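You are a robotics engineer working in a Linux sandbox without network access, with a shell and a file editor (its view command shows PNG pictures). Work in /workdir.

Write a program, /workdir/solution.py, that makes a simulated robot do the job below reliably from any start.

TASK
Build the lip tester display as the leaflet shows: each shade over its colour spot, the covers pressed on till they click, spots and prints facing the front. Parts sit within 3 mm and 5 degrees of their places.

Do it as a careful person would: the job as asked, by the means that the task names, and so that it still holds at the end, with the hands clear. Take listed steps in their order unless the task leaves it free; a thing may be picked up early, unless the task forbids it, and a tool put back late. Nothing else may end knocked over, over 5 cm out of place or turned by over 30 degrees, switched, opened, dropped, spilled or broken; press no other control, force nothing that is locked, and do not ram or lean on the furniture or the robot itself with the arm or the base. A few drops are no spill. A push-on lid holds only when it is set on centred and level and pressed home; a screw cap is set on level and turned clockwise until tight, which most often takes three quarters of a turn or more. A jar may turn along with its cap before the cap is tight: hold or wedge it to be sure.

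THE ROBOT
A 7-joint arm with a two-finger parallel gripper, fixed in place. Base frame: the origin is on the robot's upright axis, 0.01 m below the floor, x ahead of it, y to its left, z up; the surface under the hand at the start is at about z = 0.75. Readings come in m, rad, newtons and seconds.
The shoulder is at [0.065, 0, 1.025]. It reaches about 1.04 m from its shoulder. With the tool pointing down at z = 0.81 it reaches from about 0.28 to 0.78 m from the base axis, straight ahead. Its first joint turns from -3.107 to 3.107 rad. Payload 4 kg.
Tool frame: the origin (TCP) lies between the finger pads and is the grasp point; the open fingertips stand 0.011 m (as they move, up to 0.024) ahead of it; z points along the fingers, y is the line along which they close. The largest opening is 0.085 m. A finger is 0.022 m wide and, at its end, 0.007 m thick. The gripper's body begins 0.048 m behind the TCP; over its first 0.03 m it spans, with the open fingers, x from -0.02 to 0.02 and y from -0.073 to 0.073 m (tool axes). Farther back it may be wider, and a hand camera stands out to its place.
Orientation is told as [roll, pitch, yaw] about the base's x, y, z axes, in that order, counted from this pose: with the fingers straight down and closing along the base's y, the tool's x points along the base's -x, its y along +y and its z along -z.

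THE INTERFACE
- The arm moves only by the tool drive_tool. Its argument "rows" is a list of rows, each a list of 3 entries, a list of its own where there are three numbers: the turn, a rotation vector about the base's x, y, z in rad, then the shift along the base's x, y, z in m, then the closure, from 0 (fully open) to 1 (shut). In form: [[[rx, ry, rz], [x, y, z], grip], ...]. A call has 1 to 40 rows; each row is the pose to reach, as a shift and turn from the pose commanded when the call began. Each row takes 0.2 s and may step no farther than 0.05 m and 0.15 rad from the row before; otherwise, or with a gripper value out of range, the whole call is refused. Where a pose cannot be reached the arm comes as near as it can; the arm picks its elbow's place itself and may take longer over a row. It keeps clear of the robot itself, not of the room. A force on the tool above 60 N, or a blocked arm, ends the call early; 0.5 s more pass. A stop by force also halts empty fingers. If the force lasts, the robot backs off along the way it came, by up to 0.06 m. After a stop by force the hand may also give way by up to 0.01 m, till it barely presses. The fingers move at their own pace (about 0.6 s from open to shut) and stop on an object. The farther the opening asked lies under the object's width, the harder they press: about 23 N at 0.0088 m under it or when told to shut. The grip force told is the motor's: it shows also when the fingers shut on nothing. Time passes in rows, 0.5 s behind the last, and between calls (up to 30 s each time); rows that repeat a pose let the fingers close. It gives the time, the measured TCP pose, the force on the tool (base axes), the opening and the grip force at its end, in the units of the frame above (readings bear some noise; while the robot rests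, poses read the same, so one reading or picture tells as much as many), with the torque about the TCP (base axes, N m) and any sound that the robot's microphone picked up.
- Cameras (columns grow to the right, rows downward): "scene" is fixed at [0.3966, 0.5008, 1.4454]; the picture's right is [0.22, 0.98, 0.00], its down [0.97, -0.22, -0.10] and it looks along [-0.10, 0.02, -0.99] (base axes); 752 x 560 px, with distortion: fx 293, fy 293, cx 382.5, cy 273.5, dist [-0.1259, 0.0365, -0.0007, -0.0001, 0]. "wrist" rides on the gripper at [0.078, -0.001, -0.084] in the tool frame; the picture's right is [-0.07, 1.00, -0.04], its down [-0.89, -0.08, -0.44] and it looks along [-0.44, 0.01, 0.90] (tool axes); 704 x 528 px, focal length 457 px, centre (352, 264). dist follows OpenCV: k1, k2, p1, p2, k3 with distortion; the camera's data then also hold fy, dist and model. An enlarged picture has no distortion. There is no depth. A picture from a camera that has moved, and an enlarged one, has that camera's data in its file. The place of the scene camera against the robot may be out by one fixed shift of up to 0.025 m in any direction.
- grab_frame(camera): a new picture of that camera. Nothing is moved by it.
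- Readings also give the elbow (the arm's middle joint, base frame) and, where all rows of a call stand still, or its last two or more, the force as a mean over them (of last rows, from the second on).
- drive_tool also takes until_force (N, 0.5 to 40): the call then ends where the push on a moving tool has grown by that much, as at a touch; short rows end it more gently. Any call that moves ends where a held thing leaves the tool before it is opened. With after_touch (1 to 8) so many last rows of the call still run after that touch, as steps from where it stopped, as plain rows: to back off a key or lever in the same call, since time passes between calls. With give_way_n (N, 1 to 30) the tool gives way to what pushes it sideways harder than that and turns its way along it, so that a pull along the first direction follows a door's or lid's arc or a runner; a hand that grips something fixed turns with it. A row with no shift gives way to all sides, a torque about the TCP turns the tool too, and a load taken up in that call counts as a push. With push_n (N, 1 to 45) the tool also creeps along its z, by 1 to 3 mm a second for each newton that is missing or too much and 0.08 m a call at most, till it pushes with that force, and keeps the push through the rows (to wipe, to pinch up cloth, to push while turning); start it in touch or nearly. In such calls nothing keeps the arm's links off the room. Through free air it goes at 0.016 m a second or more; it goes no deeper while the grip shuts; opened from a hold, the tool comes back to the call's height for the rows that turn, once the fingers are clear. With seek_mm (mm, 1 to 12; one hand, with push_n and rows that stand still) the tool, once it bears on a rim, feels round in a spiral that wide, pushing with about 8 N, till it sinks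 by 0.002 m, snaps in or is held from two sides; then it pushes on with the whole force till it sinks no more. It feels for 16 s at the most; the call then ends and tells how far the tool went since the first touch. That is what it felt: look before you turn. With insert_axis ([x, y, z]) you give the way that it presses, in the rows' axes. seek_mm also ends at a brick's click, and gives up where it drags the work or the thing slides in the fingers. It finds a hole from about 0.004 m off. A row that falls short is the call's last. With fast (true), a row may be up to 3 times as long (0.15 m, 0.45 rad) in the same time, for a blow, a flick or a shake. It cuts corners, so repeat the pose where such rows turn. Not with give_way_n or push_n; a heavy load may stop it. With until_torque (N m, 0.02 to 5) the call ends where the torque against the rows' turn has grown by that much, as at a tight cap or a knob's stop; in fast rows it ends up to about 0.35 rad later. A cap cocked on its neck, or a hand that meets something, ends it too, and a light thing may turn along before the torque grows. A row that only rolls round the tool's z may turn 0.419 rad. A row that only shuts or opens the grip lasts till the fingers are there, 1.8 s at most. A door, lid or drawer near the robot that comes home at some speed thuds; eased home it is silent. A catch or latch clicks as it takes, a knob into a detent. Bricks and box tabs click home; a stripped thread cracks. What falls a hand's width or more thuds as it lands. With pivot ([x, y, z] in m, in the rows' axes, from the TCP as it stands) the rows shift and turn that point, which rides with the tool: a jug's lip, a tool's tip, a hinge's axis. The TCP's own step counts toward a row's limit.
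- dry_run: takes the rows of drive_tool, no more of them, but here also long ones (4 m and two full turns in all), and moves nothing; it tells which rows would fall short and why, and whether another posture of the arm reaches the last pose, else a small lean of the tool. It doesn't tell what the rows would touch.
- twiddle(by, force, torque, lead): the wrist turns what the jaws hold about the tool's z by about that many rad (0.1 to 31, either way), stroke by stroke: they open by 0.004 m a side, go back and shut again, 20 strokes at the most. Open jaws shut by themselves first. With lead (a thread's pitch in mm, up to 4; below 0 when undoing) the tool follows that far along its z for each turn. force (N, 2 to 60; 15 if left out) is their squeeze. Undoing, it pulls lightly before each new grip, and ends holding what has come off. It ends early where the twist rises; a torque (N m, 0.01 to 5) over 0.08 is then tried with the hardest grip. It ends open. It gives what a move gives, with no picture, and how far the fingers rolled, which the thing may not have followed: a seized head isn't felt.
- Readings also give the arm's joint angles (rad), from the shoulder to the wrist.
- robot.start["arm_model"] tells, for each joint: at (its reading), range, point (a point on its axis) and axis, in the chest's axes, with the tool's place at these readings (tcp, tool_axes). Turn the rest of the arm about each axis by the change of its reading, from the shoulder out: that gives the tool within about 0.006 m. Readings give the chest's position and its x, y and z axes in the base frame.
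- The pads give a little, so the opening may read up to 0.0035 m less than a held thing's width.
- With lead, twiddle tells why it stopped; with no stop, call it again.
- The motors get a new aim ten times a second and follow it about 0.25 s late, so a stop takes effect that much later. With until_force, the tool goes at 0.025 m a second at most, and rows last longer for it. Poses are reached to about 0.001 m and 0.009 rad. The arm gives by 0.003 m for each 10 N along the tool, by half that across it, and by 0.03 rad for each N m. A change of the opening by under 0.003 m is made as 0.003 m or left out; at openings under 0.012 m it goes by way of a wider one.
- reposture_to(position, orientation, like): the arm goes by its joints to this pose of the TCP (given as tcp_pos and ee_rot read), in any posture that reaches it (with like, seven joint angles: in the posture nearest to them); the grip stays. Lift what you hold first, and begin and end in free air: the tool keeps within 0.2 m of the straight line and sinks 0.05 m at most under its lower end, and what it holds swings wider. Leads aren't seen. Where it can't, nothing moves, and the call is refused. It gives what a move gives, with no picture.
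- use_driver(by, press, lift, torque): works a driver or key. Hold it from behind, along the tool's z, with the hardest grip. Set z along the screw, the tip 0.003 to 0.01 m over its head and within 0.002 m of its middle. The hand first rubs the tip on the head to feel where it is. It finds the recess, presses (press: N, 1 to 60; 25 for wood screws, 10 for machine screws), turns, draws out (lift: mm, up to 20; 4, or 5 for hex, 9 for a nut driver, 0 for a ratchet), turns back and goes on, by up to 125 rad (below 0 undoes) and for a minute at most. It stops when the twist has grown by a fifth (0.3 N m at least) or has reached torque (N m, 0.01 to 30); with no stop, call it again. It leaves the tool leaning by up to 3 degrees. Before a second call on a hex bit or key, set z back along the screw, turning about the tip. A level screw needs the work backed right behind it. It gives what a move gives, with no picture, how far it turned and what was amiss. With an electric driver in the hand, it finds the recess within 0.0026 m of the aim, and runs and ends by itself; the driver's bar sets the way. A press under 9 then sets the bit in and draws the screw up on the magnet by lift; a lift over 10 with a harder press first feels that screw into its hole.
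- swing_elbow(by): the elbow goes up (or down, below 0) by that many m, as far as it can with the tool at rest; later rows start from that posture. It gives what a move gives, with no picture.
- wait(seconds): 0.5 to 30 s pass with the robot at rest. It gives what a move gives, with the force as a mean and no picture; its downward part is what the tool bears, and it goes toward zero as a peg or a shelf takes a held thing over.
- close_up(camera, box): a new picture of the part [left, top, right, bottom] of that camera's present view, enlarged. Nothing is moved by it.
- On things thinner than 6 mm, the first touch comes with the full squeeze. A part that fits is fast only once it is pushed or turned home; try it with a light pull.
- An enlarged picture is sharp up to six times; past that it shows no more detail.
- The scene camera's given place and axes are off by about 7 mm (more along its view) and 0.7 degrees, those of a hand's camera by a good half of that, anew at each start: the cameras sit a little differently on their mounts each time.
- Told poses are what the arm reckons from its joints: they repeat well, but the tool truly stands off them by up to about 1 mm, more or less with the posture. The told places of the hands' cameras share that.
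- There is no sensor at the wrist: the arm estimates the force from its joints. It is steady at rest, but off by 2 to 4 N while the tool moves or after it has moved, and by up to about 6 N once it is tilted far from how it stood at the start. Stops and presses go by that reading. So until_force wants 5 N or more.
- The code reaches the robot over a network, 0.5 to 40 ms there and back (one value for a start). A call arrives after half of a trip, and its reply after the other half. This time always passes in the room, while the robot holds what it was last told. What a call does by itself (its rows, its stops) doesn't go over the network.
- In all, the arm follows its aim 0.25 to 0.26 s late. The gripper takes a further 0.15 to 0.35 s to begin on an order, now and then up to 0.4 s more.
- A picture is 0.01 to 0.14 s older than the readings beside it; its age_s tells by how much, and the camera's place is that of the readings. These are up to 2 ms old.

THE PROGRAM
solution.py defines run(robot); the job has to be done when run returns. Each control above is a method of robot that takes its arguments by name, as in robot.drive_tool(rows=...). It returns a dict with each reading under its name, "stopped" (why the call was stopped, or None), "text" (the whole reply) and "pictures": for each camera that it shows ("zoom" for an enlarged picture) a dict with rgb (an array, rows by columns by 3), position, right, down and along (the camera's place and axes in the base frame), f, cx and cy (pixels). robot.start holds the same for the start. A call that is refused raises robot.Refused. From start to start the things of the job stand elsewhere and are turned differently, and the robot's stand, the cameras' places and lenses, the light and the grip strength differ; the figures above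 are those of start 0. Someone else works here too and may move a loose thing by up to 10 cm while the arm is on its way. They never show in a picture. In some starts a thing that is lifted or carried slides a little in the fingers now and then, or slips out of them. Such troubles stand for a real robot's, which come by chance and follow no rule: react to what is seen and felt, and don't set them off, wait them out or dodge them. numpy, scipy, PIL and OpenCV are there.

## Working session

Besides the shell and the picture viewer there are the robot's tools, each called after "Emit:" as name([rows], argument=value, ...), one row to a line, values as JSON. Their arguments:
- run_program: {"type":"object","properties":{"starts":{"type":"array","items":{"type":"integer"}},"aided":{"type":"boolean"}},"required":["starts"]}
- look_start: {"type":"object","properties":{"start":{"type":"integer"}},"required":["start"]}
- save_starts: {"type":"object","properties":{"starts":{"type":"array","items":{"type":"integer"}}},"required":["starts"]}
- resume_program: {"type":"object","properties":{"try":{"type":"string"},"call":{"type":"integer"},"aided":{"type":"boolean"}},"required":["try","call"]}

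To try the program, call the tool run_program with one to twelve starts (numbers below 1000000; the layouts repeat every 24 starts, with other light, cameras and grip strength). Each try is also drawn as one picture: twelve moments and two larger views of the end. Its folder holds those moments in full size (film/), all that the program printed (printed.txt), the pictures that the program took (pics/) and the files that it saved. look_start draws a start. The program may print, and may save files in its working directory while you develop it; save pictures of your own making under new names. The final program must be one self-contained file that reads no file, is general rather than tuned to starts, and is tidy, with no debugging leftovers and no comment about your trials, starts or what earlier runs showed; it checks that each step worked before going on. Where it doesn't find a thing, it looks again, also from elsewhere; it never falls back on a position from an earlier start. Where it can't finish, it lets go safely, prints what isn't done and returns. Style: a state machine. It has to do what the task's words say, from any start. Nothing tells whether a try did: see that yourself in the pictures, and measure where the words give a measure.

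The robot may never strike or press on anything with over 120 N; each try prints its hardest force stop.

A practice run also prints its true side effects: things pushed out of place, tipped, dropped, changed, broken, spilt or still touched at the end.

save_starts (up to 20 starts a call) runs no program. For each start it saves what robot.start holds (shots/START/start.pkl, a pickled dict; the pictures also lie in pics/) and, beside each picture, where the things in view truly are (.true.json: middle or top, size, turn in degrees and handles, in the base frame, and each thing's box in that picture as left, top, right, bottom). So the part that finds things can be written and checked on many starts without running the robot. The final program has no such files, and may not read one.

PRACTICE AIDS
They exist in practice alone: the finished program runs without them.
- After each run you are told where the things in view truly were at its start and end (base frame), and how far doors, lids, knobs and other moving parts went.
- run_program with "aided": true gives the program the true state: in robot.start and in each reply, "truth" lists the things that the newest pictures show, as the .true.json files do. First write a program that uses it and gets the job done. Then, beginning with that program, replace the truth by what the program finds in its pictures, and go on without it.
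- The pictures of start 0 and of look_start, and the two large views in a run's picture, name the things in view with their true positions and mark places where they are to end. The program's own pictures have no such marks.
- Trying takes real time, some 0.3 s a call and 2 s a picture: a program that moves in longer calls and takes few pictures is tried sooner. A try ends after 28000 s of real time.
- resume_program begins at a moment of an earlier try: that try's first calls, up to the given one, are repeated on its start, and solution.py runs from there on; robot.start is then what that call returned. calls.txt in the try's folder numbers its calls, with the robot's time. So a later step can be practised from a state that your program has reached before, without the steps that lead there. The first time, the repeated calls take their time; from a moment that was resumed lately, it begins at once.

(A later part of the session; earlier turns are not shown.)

```bash
cd /workdir && cat src/50_plan* src/60_arm*
```

```text
# ---------------------------------------------------------------- reach and room

SHOULDER = np.array([0.06, 0.0, 1.025])
UPPER_ARM, FOREARM, HAND_LENGTH = 0.421, 0.314, 0.31
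DOWN = np.diag([-1.0, 1.0, -1.0])
LOOSE_HEIGHT = 0.1


def turns(rotvecs):
    return Rotation.from_rotvec(rotvecs).as_matrix()


def stances_of(frames):
    """Tool poses as the wrist's bearing, radius and height from the shoulder, the tool's lean (2) and its twist."""
    wrist = frames[:, :3, 3] - HAND_LENGTH * frames[:, :3, 2] - SHOULDER
    bearing = heading(wrist.T)
    local = turns(-np.outer(bearing, Z)) @ frames[:, :3, :3]
    lean = unit(np.cross(-Z, local[:, :, 2])) * np.arccos(np.clip(-local[:, 2:, 2], -1, 1))
    twist = heading((turns(-lean) @ local)[:, :, 0].T)
    return np.c_[bearing, np.hypot(wrist[:, 0], wrist[:, 1]), wrist[:, 2], lean[:, :2], twist]


def frames_of(stances):
    frames, bearing = np.tile(np.eye(4), (len(stances), 1, 1)), turns(stances[:, :1] * Z)
    frames[:, :3, :3] = bearing @ turns(stances[:, 3:] * [1, 1, 0]) @ turns((stances[:, 5:] + np.pi) * Z) @ DOWN
    frames[:, :3, 3] = (SHOULDER + bearing[:, :, 0] * stances[:, 1:2] + stances[:, 2:3] * Z
                        + HAND_LENGTH * frames[:, :3, 2])
    return frames


def forearms(frames):
    """The wrists' places and the forearms' directions, with the elbow up."""
    wrist = frames[:, :3, 3] - HAND_LENGTH * frames[:, :3, 2]
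    span, out = np.linalg.norm(wrist - SHOULDER, axis=1, keepdims=True), unit(wrist - SHOULDER)
    cosine = np.clip((FOREARM ** 2 + span ** 2 - UPPER_ARM ** 2) / (2 * FOREARM * span), -1, 1)
    return wrist, cosine * out - np.sqrt(1 - cosine ** 2) * unit(Z - out[:, 2:] * out)


def strain(frames):
    """How near to its limits the arm comes at each pose: 0 is at ease, infinity is out of reach."""
    bearing, radius, height, _, _, twist = stances_of(frames).T
    forearm = forearms(frames)[1]
    in_tool = np.einsum('nij,ni->nj', frames[:, :3, :3], forearm)
    sideways = np.c_[-np.sin(bearing), np.cos(bearing), 0 * bearing]
    roll = np.arctan2((frames[:, :3, 2] * sideways).sum(1), (frames[:, :3, 2] * np.cross(sideways, forearm)).sum(1))
    bend = np.arccos(np.clip(in_tool[:, 2], -1, 1))
    last_joint = twist + wrap(heading(in_tool.T) - twist)
    limits = [(np.hypot(radius, height), 0.69, 0.729), (radius, 0.28, 0.2), (height, -0.02, -0.12),
              (np.abs(bearing), 1.45, 1.85), (bend, 1.7, 1.95), (bend, 0.4, 0.12), (np.abs(roll), 0.7, 1.9),
              (np.abs(last_joint), 2.1, 2.8)]
    excess = np.array([np.maximum((value - easy) / (limit - easy), 0) for value, easy, limit in limits])
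    return np.where(excess.max(0) > 1, np.inf, (excess ** 2).sum(0) + 0.05 * np.abs(twist))


class Hand:
    """Points all over the hand at one opening, with the solids that it holds, in the tool frame."""

    def __init__(self, gap, held=()):
        fingers = finger_solids(gap)
        groups = [(fingers[:4], 0.005, 0.0), (fingers[4:], 0.007, 0.001), (HAND_BODY, 0.012, 0.004), (held, 0.008, 0.0)]
        pieces = [(solid, solid.surface(step), margin) for solids, step, margin in groups for solid in solids]
        self.centres = np.array([solid.centre for solid, _, _ in pieces])
        self.radii = np.array([solid.radius + margin for solid, _, margin in pieces])
        self.points = np.vstack([points for _, points, _ in pieces])
        self.piece = np.repeat(np.arange(len(pieces)), [len(points) for _, points, _ in pieces])
        self.margins = np.array([margin for _, _, margin in pieces])[self.piece]

    def lowest(self, frame):
        return apply(frame, self.points)[:, 2].min()

    def room(self, frames, solids, enough):
        """How far hand and forearm keep from the solids at each pose, counted up to what is enough."""
        axes, origins = frames[:, :3, :3].transpose(0, 2, 1), frames[:, None, :3, 3]
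        wrist, forearm = forearms(frames)
        arm = wrist[:, None] - forearm[:, None] * np.linspace(0, 0.25, 6)[:, None]
        balls = np.hstack([arm, self.centres @ axes + origins])
        points, room = self.points @ axes + origins, np.full(len(frames), enough)
        for solid in solids:
            distance = solid.distance(balls)
            room = np.minimum(room, distance[:, :6].min(1) - 0.065)
            near = (distance[:, 6:] - self.radii < room[:, None]) & (room[:, None] > -0.005)
            if near.any():
                which, point = np.nonzero(near[:, self.piece])
                np.minimum.at(room, which, solid.distance(points[which, point]) - self.margins[point])
        return room


empty_hand = lru_cache(64)(Hand)


def rows_along(stances, pace):
    """Poses a row apart through the stances: gently at the start, at the end and near the robot's own pole."""
    fine = np.vstack([np.linspace(a, b, 20) for a, b in zip(stances, stances[1:])])
    frames = frames_of(fine)
    steps = [max(np.divide(apart(a, b), (0.044, 0.13))) / pace for a, b in zip(frames, frames[1:])]
    progress = np.r_[0, np.cumsum(steps * np.interp(fine[1:, 0], (1.35, 1.6), (1, 2)))]
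    count = int(progress[-1]) + 3
    speed = np.minimum(np.minimum(np.arange(count), np.arange(count)[::-1]) + 1, 3)
    marks = np.cumsum(speed) / speed.sum() * progress[-1]
    return frames_of(np.array([np.interp(marks, progress, column) for column in fine.T]).T)


def raised(stance, height):
    height = min(height, 0.55)
    return np.r_[stance[0], min(stance[1], np.sqrt(0.72 ** 2 - height ** 2)), height, stance[3:]]


def route(start, goal, hand, solids, floor):
    """Stances that lead from one pose to another in reach and clear of everything, or None."""
    frames = np.array([start, goal])
    ends, room = stances_of(frames), hand.room(frames, solids, 0.02)

    def free(way):
        path = rows_along(way, 0.5)
        away = np.linalg.norm(path[:, None, :3, 3] - frames[:, :3, 3], axis=2)
        needed = np.minimum((np.minimum(room - 0.002, 0.01) + 0.05 * away).min(1), 0.018)
        return (np.isfinite(strain(path)[away[:, 0] > 0.02]).all()
                and all((hand.room(path[i::3], solids, 0.02) >= needed[i::3]).all() for i in range(3)))

    def climb(end):
        top = np.r_[min(end[0], 1.4), 0.46, 0.5, 0, 0, np.clip(end[5], -2.6, 2.6)]
        steps = np.random.default_rng(0).normal(size=(80, 6)) * [0.2, 0.08, 0.08, 0.15, 0.2, 0.2]
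        exits = (raised(end + step, end[2] + step[2] + 0.08) for step in steps * np.linspace(0, 1.5, 80)[:, None])
        return next((way for way in ([end, exit_, top] for exit_ in exits) if free(way)), None)

    if np.linalg.norm((start - goal)[:2, 3]) < 0.03 and apart(start, goal)[1] < 0.3 and free(ends):
        return list(ends)
    least = ends[:, 2] + np.maximum([floor + LOOSE_HEIGHT - hand.lowest(frame) for frame in frames], 0)
    for height in np.arange(min(least.min(), 0.5), 0.56, 0.04):
        way = [ends[0], *[raised(end, max(own, height)) for end, own in zip(ends, least)], ends[1]]
        if free(way):
            return way
    up = climb(ends[0])
    down = up and climb(ends[1])
    return down and up + down[::-1]


# ---------------------------------------------------------------- grasps

HOVER = 0.055
SPINS = np.array([pose(axes=turn(Z * angle)) for angle in np.radians(np.arange(0, 360, 15))])
TILTS = np.radians([0] + [side * tilt for tilt in (5, 10, 16, 24, 32, 40, 48, 56, 64) for side in (-1, 1)])

# Where a kind may be held: the closing axis, the width, places (x, y), heights of the fingertips' lowest corner
# (the best first) and a cost.
HOLDS = {
    PANEL: [(Y, 47, [(0, 21.5)], (52, 60), 0.0), (X, 8, [(0, 18)], (54, 64), 0.1)],
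    HEADER: [(Y, 5, [(0, 0)], (170, 180), 0.0), (Y, 5, [(-25, 0), (25, 0)], (170, 180), 0.8)],
    STRIP: [(Y, 4, [(x, 0) for x in (0, -20, 20, -40, 40, -48, -54, -59)], (24, 27, 30), 0.0)],
    LIPSTICK: [(Y, 21, [(0, 0)], (16, 18.5, 21, 5, -5), 0.0)],
    GLOSS: [(Y, 18, [(0, 0)], (52, 62, 36, 20), 0.0)],
    COVER: [(Y, 21, [(0, 0)], (24, 31, 14, 3, -6), 0.0)],
    CUP: [(Y, 28, [(0, 0)], (28, 34, 40, 14), 0.0)],
    **{bar: [(Y, 38, [(x, 0) for x in (0, -20, 20, -40, 40, -60, 60)], (2.5,), 0.0)] for bar in BARS},
}
LEANS = {STRIP: (X * 0.13, X * 0.16, X * 0.19), CUP: (Y * 0.13, Y * -0.13)}

# A pose of the tool in a part's frame, the part's width there and how awkward it is.
Grip = namedtuple('Grip', 'frame width cost')


def tilted_tool(closing, tilt):
    ahead = turn(closing * tilt) @ -Z
    return np.c_[np.cross(closing, ahead), closing, ahead]


def grips_on(part):
    bites, tilts = (0.006,) if part.kind in BARS else (0.01,), TILTS
    if not part.upright:
        bites, tilts = (0.008, 0.004, 0.0), np.r_[TILTS, np.radians([-110, -90, -75, 75, 90, 110])]
    for axis, width, places, lows, cost in HOLDS[part.kind]:
        width, sides = width * MM * part.scale, (1,) if part.kind.tubes else (1, -1)
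        for place, (rank, low), tilt, side, bite in itertools.product(places, enumerate(lows), tilts, sides, bites):
            axes = tilted_tool(axis * side, tilt)
            pad = np.r_[place, low] * MM * part.scale + Z * (bite * np.cos(tilt) + 0.011 * abs(np.sin(tilt)))
            slant = abs(tilt) if part.upright else abs(abs(tilt) - np.pi / 2) / 2
            yield Grip(pose(pad - axes[:, 2] * (tip_reach(width) - bite), axes), width,
                       cost + 0.2 * rank + slant + slant ** 2 + (place[0] / 50) ** 2 + 40 * (bites[0] - bite))


def ease(frames):
    """The strain of going straight down to each pose."""
    return np.maximum(strain(frames), strain(pose(Z * HOVER) @ frames))


def crowding(frames, hand, solids, least=0.0008):
    """How tight it is for the hand at each pose; infinite where it would touch something."""
    room, around = hand.room(frames, solids, 0.003), hand.room(pose(Z * 0.008) @ frames, solids, 0.01)
    return np.where(room < least, np.inf, (1 - room / 0.003) ** 2 + (1 - around / 0.01) ** 2)


def pose_costs(frames, hand, solids, **options):
    """How awkward it is to go straight down to each pose; infinite where it cannot be done."""
    costs = ease(frames)
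    reached = np.isfinite(costs)
    if reached.any():
        costs[reached] += crowding(frames[reached], hand, solids, **options)
    return costs


def spun(kind, frame):
    """The poses of a part that come to the same: a round one may be turned about its axis."""
    return frame @ (SPINS if kind.tubes else SPINS[:1])


def releases(part, seat):
    """The poses in which a part may be let go at a seat. Some may lean in their opening's mouth and slide home."""
    leaning = [seat @ pose(Z * 0.011 * part.scale, turn(lean)) for lean in LEANS.get(part.kind, ())]
    return np.vstack([spun(part.kind, frame) for frame in (seat, *leaning)])


def opening_at(frame, width, solids):
    """The widest opening about a part at which the fingers keep clear."""
    gaps = [width + extra for extra in (0.016, 0.012, 0.009, 0.006)]
    rooms = [empty_hand(gap).room(shifted(frame, Z * 0.002)[None], solids, 0.004)[0] for gap in gaps]
    return next(gap for gap, room in zip(gaps, rooms) if room >= min(max(rooms) - 0.0003, (gap - width) / 3))


Transfer = namedtuple('Transfer', 'cost part grip pick release')


def hand_with(part, grip):
    return Hand(grip.width, part.at(inverse(grip.frame)).solids())


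def plan_release(part, grip, seat, solids, **options):
    """The cost and pose of the best way to let a part go at a seat."""
    frames = releases(part, seat)
    costs = pose_costs(frames @ grip.frame, empty_hand(grip.width + 0.006), solids, **options)
    costs += 3 * np.linalg.norm(frames[:, :3, 2] - seat[:3, 2], axis=1)
    return costs.min(), frames[costs.argmin()]


def plan_transfer(part, seat, solids, floor):
    """The least awkward transfer of a part to a seat among the solids, or None."""
    grips, found = list(grips_on(part)), []
    bounds = np.array([grip.cost for grip in grips])
    for frames in (spun(part.kind, part.frame), releases(part, seat)):
        bounds += ease(np.vstack([frames @ grip.frame for grip in grips])).reshape(len(grips), -1).min(1)
    for index in np.argsort(bounds):
        if bounds[index] >= min([transfer.cost + 0.2 for transfer in found], default=np.inf):
            break
        grip = grips[index]
        picks, hand = spun(part.kind, part.frame) @ grip.frame, empty_hand(grip.width + 0.006)
        if hand.room(picks[:1], part.solids(), 0.003)[0] > 0.001:
            costs = pose_costs(picks, hand, solids)
            cost, release = plan_release(part, grip, seat, solids) if np.isfinite(costs).any() else (np.inf, None)
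            if np.isfinite(cost):
                found.append(Transfer(grip.cost + costs.min() + cost, part, grip, picks[costs.argmin()], release))
    for transfer in sorted(found, key=lambda transfer: transfer.cost)[:6]:
        ends = pose(Z * HOVER) @ [transfer.pick, transfer.release @ transfer.grip.frame]
        if route(*ends, hand_with(part, transfer.grip), solids, floor):
            return transfer
    return None


def touches(point):
    """Tool poses in which the shut fingertips rest on a point, and how awkward each is."""
    frames = []
    for tilt in np.linspace(-0.3, 0.3, 7):
        axes = tilted_tool(Y, tilt)
        corner = np.array([-0.009 * np.sign(round(axes[2, 0], 6)), 0, tip_reach(0)])
        frames.append(pose(point) @ SPINS @ pose(-axes @ corner, axes))
    frames = np.vstack(frames)
    return frames, 30 * (1 + frames[:, 2, 2])


def plan_press(part, solids):
    """The pose in which the shut fingertips rest on the top of a standing tube, or None."""
    frames, costs = touches(part.point(0, 0, part.kind.height / MM))
    costs += pose_costs(frames, empty_hand(0), solids)
    return frames[costs.argmin()] if np.isfinite(costs).any() else None


# The tool's pose on top of a part, the shift of the fingertips and that of the part.
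Drag = namedtuple('Drag', 'part frame shift travel')


def plan_drag(part, solids):
    """The drag with the fingertips that gets a part clearest of its neighbours, or None. A lying tube rolls."""
    skin, hand = part.skin(), empty_hand(0)

    def room(travel):
        distance = np.min([solid.distance(skin + travel) for solid in solids[:-1]], axis=0).clip(None, 0.05)
        return distance.min() + distance.mean() - 0.3 * max(np.linalg.norm((part.centre + travel)[:2]), 0.68)

    shifts = [0.026 * level(angle) for angle in np.radians(np.arange(0, 360, 15))]
    travels = [(shift + part.axis * (shift @ part.axis)) / 2 if part.kind.tubes else shift for shift in shifts]
    frames, costs = touches(np.r_[part.centre[:2], skin[:, 2].max()])
    costs += pose_costs(frames, hand, solids)
    for shift, travel in sorted(zip(shifts, travels), key=lambda pair: -room(pair[1])):
        total = costs + pose_costs(pose(shift) @ frames, hand, solids) - np.abs(frames[:, :3, 0] @ unit(shift))
        if room(travel) > room(0) + 0.002 and np.isfinite(total).any():
            return Drag(part, frames[total.argmin()], shift, travel)
    return None


# ---------------------------------------------------------------- sliding a holder

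SLIDE_GAP, SLIDE_STEP = 0.072, 0.01
HOPELESS = 10

# The tool's poses, a step apart, with the sides of its open fingers against a holder or a part in it.
Slide = namedtuple('Slide', 'holder frames')


def finger_rests(part, side):
    """Tool poses with both open fingers just clear of the front (-1) or the back (1) of a part."""
    _, depth, height = part.kind.solids[0].half * part.scale
    for flip, tilt in itertools.product((1, -1), np.radians(np.arange(-36, 37, 6))):
        axes = tilted_tool(X * flip, tilt)
        outward = axes[:, 0] * np.sign(axes[1, 0] * side)
        hooked = axes[1, 2] * side > 0
        bite = 0.012 if hooked else 0.008
        corner = np.array([0, side * (depth + 0.003 + hooked * bite * abs(np.tan(tilt))), 2 * height - bite])
        yield part.frame @ pose(corner + 0.011 * outward - tip_reach(SLIDE_GAP) * axes[:, 2], axes)


def plan_slide(holder, handle, side, drawback, steps, scene):
    """The best slide of a holder by one side of a handle, or None if none is worth it.

    The drawback is a function of the holder's motion. Paths are arcs along which two fingers push without slipping.
    """
    others, hand, found = scene.obstacles(scene.group(holder)), empty_hand(SLIDE_GAP), []
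    skin, ahead = holder.skin()[::3], -side * handle.frame[:3, 1]

    def room(motion):
        return min(solid.distance(apply(motion, skin)).min() for solid in others[:-1])

    needed = min(room(np.eye(4)) - 0.001, 0.015)
    for skew, curve in itertools.product((0, -0.2, 0.2, -0.4, 0.4), (0, -1.2, 1.2, -2.4, 2.4)):
        step = shifted(turned(np.eye(4), Z * curve * SLIDE_STEP, holder.centre), turn(Z * skew) @ ahead * SLIDE_STEP)
        path = [np.eye(4)]
        while len(path) <= steps and room(path[-1] @ step) > needed:
            path = path + [path[-1] @ step]
            found.append((drawback(path[-1]) + 0.5 + 0.04 * len(path) * (1 + abs(skew) + abs(curve) / 6), path))
    rests = np.array(list(finger_rests(handle, side)))
    first = pose_costs(rests, hand, scene.obstacles()) + 2 * (1 + rests[:, 2, 2])
    for cost, path in sorted(found, key=lambda entry: entry[0])[:40]:
        costs = first + pose_costs(path[-1] @ rests, hand, others)
        if cost < drawback(np.eye(4)) and np.isfinite(costs).any():
            return Slide(holder, np.array(path) @ rests[costs.argmin()])
    return None


def reach_drawback(demands, motion):
    """Each demand is tool poses that ride with a holder and their costs; one pose of each has to be in reach."""
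    return sum(np.min(costs + ease(motion @ frames), initial=HOPELESS) for frames, costs in demands)


def pick_demand(part, seat, solids):
    grips = list(grips_on(part))
    return (np.array([part.frame @ grip.frame for grip in grips]),
            np.array([grip.cost + plan_release(part, grip, seat, solids)[0] for grip in grips]))


def seat_demand(part, solids):
    grips = [grip for grip in grips_on(part) if grip.cost < 2.5]
    frames = np.vstack([releases(part, part.frame) @ grip.frame for grip in grips])
    costs = np.repeat([grip.cost for grip in grips], len(frames) // len(grips))
    return frames, costs + crowding(frames, empty_hand(grips[0].width + 0.006), solids)
# ---------------------------------------------------------------- the arm

class Arm:
    """Moves the tool. Rows are reckoned from the measured pose, so a short move takes up what a long one missed."""

    def __init__(self, robot):
        self.robot, self.opening, self.sounds = robot, OPEN, []
        self.note(robot.start)

    def note(self, reply):
        self.frame = pose(reply['tcp_pos'], Rotation.from_euler('xyz', reply['ee_rot']).as_matrix() @ DOWN)
        self.gap, self.force, self.joints = reply['finger_gap'], reply['contact_force'], reply['joint angles']
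        self.dropped = 'left the tool' in (reply.get('stopped') or '')
        if reply.get('heard'):
            self.sounds.append(str(reply['heard']))
        return reply

    def drive(self, frames, **options):
        """Runs through the poses and tells whether it got to the last."""
        closure = float(np.clip(1 - self.opening / OPEN, 0, 1))
        for first in range(0, len(frames), 40):
            rows = [[rotvec_of(frame @ inverse(self.frame)).tolist(), (frame - self.frame)[:3, 3].tolist(), closure]
                    for frame in frames[first:first + 40]]
            reply = self.note(self.robot.drive_tool(rows=rows, **options))
            if reply['stopped'] or 'out of reach' in reply['text']:
                return False
        return True

    def follow(self, way, pace):
        frames = rows_along(way, pace)
        return self.drive([*frames, frames[-1]])

    def line_to(self, goal, step, **options):
        start = self.frame
        count = int(max(np.divide(apart(start, goal), (step, 0.04)))) + 1
        shift, rotvec = (goal - start)[:3, 3], rotvec_of(goal @ inverse(start))
        return self.drive([shifted(turned(start, rotvec * share, start[:3, 3]), shift * share)
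                           for share in np.arange(1, count + 1) / count], **options)

    def shift(self, by, step, **options):
        return self.line_to(shifted(self.frame, by), step, **options)

    def open_to(self, gap):
        self.opening = gap
        self.drive([self.frame])

    def rest(self, seconds):
        self.note(self.robot.wait(seconds=seconds))

    def seek(self):
        self.drive([self.frame] * 2, push_n=10, seek_mm=4, insert_axis=[0, 0, -1])

    def raise_elbow(self):
        if abs(self.joints[2]) > 0.9:
            with suppress(self.robot.Refused):
                self.note(self.robot.swing_elbow(by=0.3))

    def unwind(self):
        """Takes up the plain posture, elbow up, high over the table."""
        bearing = float(np.clip(stances_of(self.frame[None])[0, 0], 0, 1.2))
        home = frames_of(np.array([[bearing, 0.45, 0.385, 0, 0, 0]]))[0]
        angles = Rotation.from_matrix(home[:3, :3] @ DOWN).as_euler('xyz')
        self.note(self.robot.reposture_to(position=home[:3, 3].tolist(), orientation=angles.tolist(),
                                          like=[bearing, 0.33, 0, 1.3, 0, 1.5, 0]))
```

```bash
cd /workdir && cat src/70_scout*
```

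```text
# ---------------------------------------------------------------- looking about

TABLE_HEIGHT = 0.745
WORK_AREA = (-0.25, -0.45), (1.0, 1.0)
SURVEY_RINGS = (0.46, (80, 50, 20, -10, -35)), (0.72, (-25, -3, 19, 41, 63, 85))
SIDES = np.array([Z] + [level(bearing) * np.sin(tilt) + Z * np.cos(tilt)
                        for tilt in (0.25, 0.45, 0.65, 0.85) for bearing in np.radians(np.arange(0, 360, 24))])


class Scout:
    """Carries the wrist camera about and keeps the scene up to date."""

    def __init__(self, arm):
        self.arm, self.scene, self.mount, self.held = arm, None, np.eye(4), None
        self.lens = View(arm.robot.grab_frame(camera='wrist')['pictures']['wrist'], self.mount)
        self.camera = inverse(arm.frame) @ self.lens.told
        self.views = []

    def hand(self):
        held = self.held.at(inverse(self.arm.frame) @ self.held.frame).solids() if self.held else ()
        return Hand(max(self.arm.gap, self.arm.opening), held)

    def way_to(self, goal):
        if self.scene is None:
            return route(self.arm.frame, goal, self.hand(), [], TABLE_HEIGHT)
        return route(self.arm.frame, goal, self.hand(), self.scene.obstacles([self.held]), self.scene.floor)

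    def moving(self, move, *arguments, **options):
        """Makes a move of the arm; what is held goes along."""
        start, gap = self.arm.frame, self.arm.gap
        arrived = move(*arguments, **options)
        if self.held:
            self.held.frame = self.arm.frame @ inverse(start) @ self.held.frame
            if self.arm.dropped or self.arm.gap < 0.6 * gap:
                part, self.held = self.held, None
                self.scene.forget(part)
                raise Trouble(f'the {part.kind.name} slipped out of the fingers')
        return arrived

    def travel(self, goal):
        """Moves through free air."""
        for attempt in range(3):
            way = self.way_to(goal)
            if way is None:
                raise Trouble('there is no free way')
            arrived = self.moving(self.arm.follow, way, 0.8 if self.held or attempt else 1.0)
            self.moving(self.arm.raise_elbow)
            if arrived:
                return
            if attempt and not self.held:
                self.arm.unwind()
        raise Trouble('the arm does not get there')

    def snap(self, points=None):
        """A picture from where the hand is, enlarged about the points if any are given."""
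        if points is None:
            picture = self.arm.robot.grab_frame(camera='wrist')['pictures']['wrist']
        else:
            self.lens.told = self.arm.frame @ self.camera
            pixels, size = self.lens.project(points), self.lens.size
            half = size * np.clip(((np.ptp(pixels, axis=0) + 90) / size).max(), 0.4, 1) / 2
            middle = np.clip((pixels.min(0) + pixels.max(0)) / 2, half, size - half)
            corners = np.r_[middle - half, middle + half].round(2).tolist()
            picture = self.arm.robot.close_up(camera='wrist', box=corners)['pictures']['zoom']
        return View(picture, self.mount, [solid.moved(self.arm.frame) for solid in finger_solids(self.arm.gap)])

    def aimed(self, eye, target, twist, leeway):
        """The tool pose that puts the camera at the eye, aimed at the target within a leeway that spares the arm."""
        outward = level(heading(target - SHOULDER) + twist)
        along = unit(target - eye)
        relief = swing(along, -Z - 0.2 * outward)
        along = turn(relief * min(1, leeway / (np.linalg.norm(relief) + 1e-9))) @ along
        down = unit(np.cross(along, np.cross(outward, Z)))
        return pose(eye, np.c_[np.cross(down, along), down, along]) @ inverse(self.camera)

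    def look_at(self, points, earlier=(), slant=0.5, facing=None, but=(), headroom=0.1, twist=0.0, near=0.24):
        """Takes a picture of the points from a new side, about this slant off the vertical. None if it cannot."""
        target, few = points.mean(0), points[::len(points) // 30 + 1]
        nearest = max(near, 2.3 * np.linalg.norm(points - target, axis=1).max())
        merits = -np.abs(np.arccos(SIDES[:, 2]) - slant)
        if earlier:
            known = unit([view.eye - target for view in earlier])
            merits += 2 * np.minimum(np.arccos(np.clip(SIDES @ known.T, -1, 1)).min(1), 0.7)
        if facing is not None:
            merits += np.where(SIDES @ facing > 0.3, 2 * SIDES @ facing, -np.inf)
        variants = (0, 0.2), (0.08, 0.2), (0.17, 0.2), (0.04, 0.0)
        frames = np.array([self.aimed(target + side * (nearest + extra), target, twist, leeway)
                           for extra, leeway in variants for side in SIDES])
        merits = np.concatenate([merits - 2 * extra for extra, _ in variants]) - strain(frames)
        merits -= 0.5 * np.linalg.norm((frames - self.arm.frame)[:, :3, 3], axis=1)
        merits[frames[:, 2, 3] < self.scene.floor + headroom] = -np.inf
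        past_fingers = in_sight(np.vstack([apply(frame, few) for frame in inverse(frames)]), self.camera[:3, 3],
                                [(finger_solids(self.arm.opening), 0.002)]).reshape(len(frames), -1)
        hiding = [(self.scene.solids(but) + self.scene.clutter, 0.002)]
        for index in np.nonzero(np.isfinite(merits))[0]:
            eye = (frames[index] @ self.camera)[:3, 3]
            merits[index] += 4 * (in_sight(few, eye, hiding) & past_fingers[index]).mean()
        hand, solids = self.hand(), self.scene.obstacles()
        for index in np.argsort(-merits)[:min(80, np.isfinite(merits).sum())]:
            if hand.room(frames[[index]], solids, 0.03)[0] >= 0.03 and self.way_to(frames[index]):
                self.travel(frames[index])
                return self.snap(points)
        return None

    def look_round(self, points, slants, **options):
        views = []
        for slant in slants:
            views += filter(None, [self.look_at(points, views, slant, **options)])
        return views

    def look_over(self, place, radius, slants):
        """Pictures of a patch of the table."""
        ring = [np.r_[place[:2], self.scene.floor + 0.03] + radius * level(angle) for angle in np.arange(12) * np.pi / 6]
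        return self.look_round(np.array(ring), slants)

    def survey(self, offset=0.0):
        """Pictures of the whole table from high above."""
        views = []
        for radius, bearings in SURVEY_RINGS:
            for bearing in np.radians(bearings) - offset:
                outward = level(bearing)
                eye = np.r_[SHOULDER[:2], TABLE_HEIGHT + 0.455] + radius * outward
                self.travel(pose(eye, np.c_[np.cross(outward, Z), -outward, -Z]) @ inverse(self.camera))
                views.append(self.snap())
        return views

    # ---- checking what is known

    def refit(self, part, views, slack=0.003):
        """A copy of the part fitted to the views."""
        solids = self.scene.solids([part])
        if between(part.axis, Z) > 0.08 and len(views) > 1:
            return fit_lying(part, views, solids)
        return fit_standing(part, views, solids, slack)

    def glance(self, part, least, slack=0.002):
        """The part's pose, corrected by a picture from where the hand is. None if that shows it is not there."""
        views = [self.snap()]
        if not visible_edges(part, views, self.scene.solids([part])):
            return part.frame
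        seen = self.refit(part, views, slack)
        return seen.frame if seen.match > least else None

    def inspect(self, part):
        """Looks closely at a part and corrects its place. False if the pictures show that it is not there."""
        views = self.look_round(part.skin(), (0.55, 0.55) if part.upright else (0.5, 0.5, 0.3),
                                but=self.scene.group(part))
        fitted = self.refit(part, views, 0.004)
        if 0.25 < fitted.match < 0.75 and part.upright and len(views) > 1:
            askew = fit_askew(part, views, self.scene.solids([part]))
            fitted = askew if askew.match > max(0.7, fitted.match + 0.12) else fitted
        part.match, part.views = fitted.match, [] if part.known else views
        if part.match > FOUND:
            self.scene.move(part, fitted.frame)
        return part.match > FOUND or not visible_edges(part, views, self.scene.solids([part]))

    def read_faces(self, part, reading):
        """Looks at a part's front and back in turn, the nearer one first. Gives its pose for each, and the reading."""
        sides, half = [part.at(part.seat(0, 0, 0, yaw)) for yaw in (0, np.pi)], part.kind.solids[0].half / MM
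        for side in sorted(sides, key=lambda s: s.frame[:3, 1] @ (SHOULDER - s.centre)):
            points = np.array([side.point(*half * (x, -1, z)) for x in np.linspace(-0.85, 0.85, 7) for z in (1.1, 2)])
            views = []
            for _ in range(2):
                views += filter(None, [self.look_at(points, views, 0.8, -side.frame[:3, 1], [part])])
                result = reading(side, views + part.views, self.scene.solids([part]))
                if result is not None:
                    yield side.frame, result
                    break

    def read_shade(self, tube):
        """The colour of a tube's body. A shiny gloss shows it best from low down."""
        views = tube.views
        if tube.kind is GLOSS and tube.upright:
            body = np.array([tube.point(*level(z) * 9 + Z * z) for z in range(25, 50)])
            low_views = self.look_round(body, (0.85,), but=[tube])
            views = low_views if self.refit(tube, low_views, 0.002).match > 0.4 else views
        return side_colour(tube, views, self.scene.solids([tube]), *(28, 49) if tube.kind is GLOSS else (6, 24))

    def study(self, part):
        """Finds out which way round a part stands, and its shade or those of its spots."""
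        about = pose(axes=turn(Z * np.pi))
        if part.kind in (LIPSTICK, GLOSS):
            part.colour = self.read_shade(part)
            part.known = part.colour is not None
        elif part.kind in (PANEL, TRAY):
            sides = [fit(part.at(frame), part.views, resting(part, 0.001), self.scene.solids([part]), 0.002)
                     for frame in (part.frame, part.frame @ about)]
            part.frame = best_of(sides).frame
            part.known = abs(sides[0].match - sides[1].match) > 0.1
        elif part.kind in BARS:
            for frame, spots in self.read_faces(part, spot_colours):
                part.frame, part.colour, part.known = frame if spots else frame @ about, spots or None, True
                if spots:
                    break
        elif part.kind in (HEADER, STRIP):
            for frame, contrast in itertools.islice(self.read_faces(part, print_contrast), 1):
                part.frame, part.known = frame if contrast > 0.085 else frame @ about, True
        part.views = []

    def study_new(self):
        """Studies what has just been found, now that it is known what may hide it."""
        for part in self.scene.parts:
            if part.views and not part.known:
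                self.study(part)
            part.views = []

    # ---- finding things

    def find_base(self):
        """Finds the base, and by it the table's height, the size of the kit and how the camera sits."""
        chart, yaws = Chart(self.views, *WORK_AREA, 0.004), np.radians(np.arange(0, 360, 3))
        base = best_of(chart.search(Part(BASE, pose(Z * TABLE_HEIGHT), scale), yaws, 1)[0]
                       for scale in (0.94, 0.98, 1.02, 1.06))
        ways, self.scene = resting(base, 0.01, 0.01), Scene(base)
        views = self.views + self.look_round(base.skin(), (0.0, 0.65, 0.65, 0.65), but=[base], headroom=0.27)
        mount = np.eye(4)
        for reach in (0.016, 0.016, 0.012, 0.003):
            trials = []
            for yaw in (0, np.pi):
                self.mount[:] = mount
                side = fit(base.at(base.seat(0, 0, 0, yaw)), views, ways, reach=reach, sizing=0.03, mounting=1)
                trials.append((side, self.mount.copy()))
            base, mount = max(trials, key=lambda trial: trial[0].match)
        self.mount[:] = mount if base.match >= 0.65 else np.eye(4)
        if base.match < 0.65:
            raise Trouble('the display base was not found')
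        self.scene, self.views = Scene(base), views

    def calibrate(self):
        """Refines the camera's mount with near pictures of the base, taken with the hand turned this way and that."""
        scene, base, views = self.scene, self.scene.base, list(self.views)
        for twist, share in ((-1.5, 1.0), (-1.5, 0.3), (0.0, 0.3), (1.5, 0.3), (1.5, 1.0)):
            points = base.centre + share * (base.skin() - base.centre)
            views += self.look_round(points, (0.3,), but=[base], twist=twist, near=0.17)
        for reach in (0.004, 0.002):
            fit(base, views, resting(base, 0.01, 0.01), scene.solids([base]), reach, sizing=0.03, mounting=1)
        for part in scene.parts[1:]:
            part.frame, part.scale = shifted(part.frame, Z * (base.frame[2, 3] - scene.floor)), base.scale
        scene.floor, scene.scale = base.frame[2, 3], base.scale

    def find_large(self):
        """Finds the rack with what stands in it, the tray and the bars."""
        scene, chart = self.scene, Chart(self.views, *WORK_AREA, 0.004)
        for guess in scene.standing(FULL_RACK, chart, 4):
            extent = np.vstack([guess.skin(), guess.skin() + Z * 0.15])
            views = self.look_round(extent, (0.5, 0.6), headroom=0.27)
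            near = Chart(self.views + views, guess.centre - 0.2, guess.centre + 0.2, 0.003)
            found = scene.standing(FULL_RACK, near, 3)
            if found and found[0].match > 0.68:
                break
        else:
            raise Trouble('the rack was not found')
        rack = scene.add(Part(RACK, found[0].frame, scene.scale))
        for kind, y, yaw in RACK_SLOTS:
            scene.add(Part(kind, rack.seat(0, y, 5, yaw), scene.scale), rack).views = near.views
        self.views = near.views
        if not scene.adopt(scene.standing(TRAY, chart, 3), 1):
            raise Trouble('the tray was not found')
        bars = scene.adopt(scene.standing(LIPSTICK_BAR, chart, 3)
                           + scene.standing(GLOSS_BAR, chart, 3), 2)
        self.map_clutter(self.views)
        self.calibrate()
        for part in [rack, *scene.all(TRAY), *bars]:
            self.inspect(part)
        marks = np.array([whiteness(bar, scene.solids([bar])) for bar in bars])
        for bar, mark in zip(bars, marks):
            bar.kind = LIPSTICK_BAR if mark > marks.sum() - mark else GLOSS_BAR
        self.study_new()

    def map_clutter(self, views):
        """Notes the things that are not of the kit. A leaflet that was seen once is kept in mind."""
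        scene = self.scene
        found = clutter_in(views, scene.solids(), scene.floor)
        boards = [solid for solid in scene.clutter if not solid.round] or [solid for solid in found if not solid.round]
        scene.clutter = boards + [solid for solid in found if solid.round]

    def find(self, kind, views, low, high, sure=0.72):
        """Searches the views for missing things of a kind, and looks closely at each that seems to be one."""
        scene, chart = self.scene, Chart(views, low, high, 0.002 if kind.tubes else 0.003)
        count = 100 if kind is LIPSTICK else 20 if kind.tubes else 5
        for search in (partial(scene.standing, count=count), scene.tumbled):
            refuted = []
            for part in search(kind, chart) if scene.lacks(kind) else ():
                if not scene.lacks(kind) or part.match < sure - 0.32 or len(refuted) == 3:
                    break
                fresh = all(np.linalg.norm(part.centre - place) > 0.008 for place in refuted)
                if fresh and not scene.taken(part, scene.solids()) and not self.confirm(part, sure):
                    refuted.append(part.centre)

    def confirm(self, part, sure):
        """Adds a missing part to the scene if a close look bears out that it is there."""
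        scene = self.scene
        if scene.lacks(part.kind):
            self.inspect(scene.add(part, part.holder or scene.holder_of(part)))
            mistaken = part.kind in BARS and not any(bar.kind in BARS for bar in scene.parts[:-1]) and (
                whiteness(part, scene.solids([part])) > 0) != (part.kind is LIPSTICK_BAR)
            if part.match > sure and not mistaken and not scene.taken(part, scene.solids([part, part.holder])):
                scene.missed.pop(part.kind, None)
            else:
                scene.forget(part)
        return part in scene.parts

    def follow(self, holder, views):
        """Finds the base, the rack or the tray again near where it was."""
        scene = self.scene
        chart = Chart(views, holder.centre - 0.3, holder.centre + 0.3, 0.003)
        guesses = [holder] + chart.search(holder.at(pose(Z * scene.floor, holder.frame[:3, :3])), np.radians(np.arange(-60, 61, 2)), 3)
        trials = []
        for frame in [guess.frame for guess in guesses]:
            scene.move(holder, frame)
            trials.append(self.refit(holder, views, 0.006))
        best = best_of(trials)
        scene.move(holder, (best if best.match > max(FOUND, trials[0].match + 0.05) else trials[0]).frame)

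    def review(self, views):
        """Holds what is known against new pictures: follows holders that moved and forgets parts that are gone."""
        scene = self.scene
        shown = [part for part in scene.parts
                 if any(view.frames(part.skin()).mean() > 0.7 for view in views)]
        for part in shown:
            if part.kind not in STOCK:
                self.follow(part, views)
        bearing = [part.holder for part in scene.parts]
        if any(part.kind in BARS and part.holder is scene.base for part in scene.parts):
            bearing += scene.all(PANEL)
        for part in shown:
            if part.kind in STOCK and part not in bearing and visible_edges(part, views, scene.solids([part])):
                if self.refit(part, views).match < FOUND and not self.inspect(part):
                    scene.miss(part)
```

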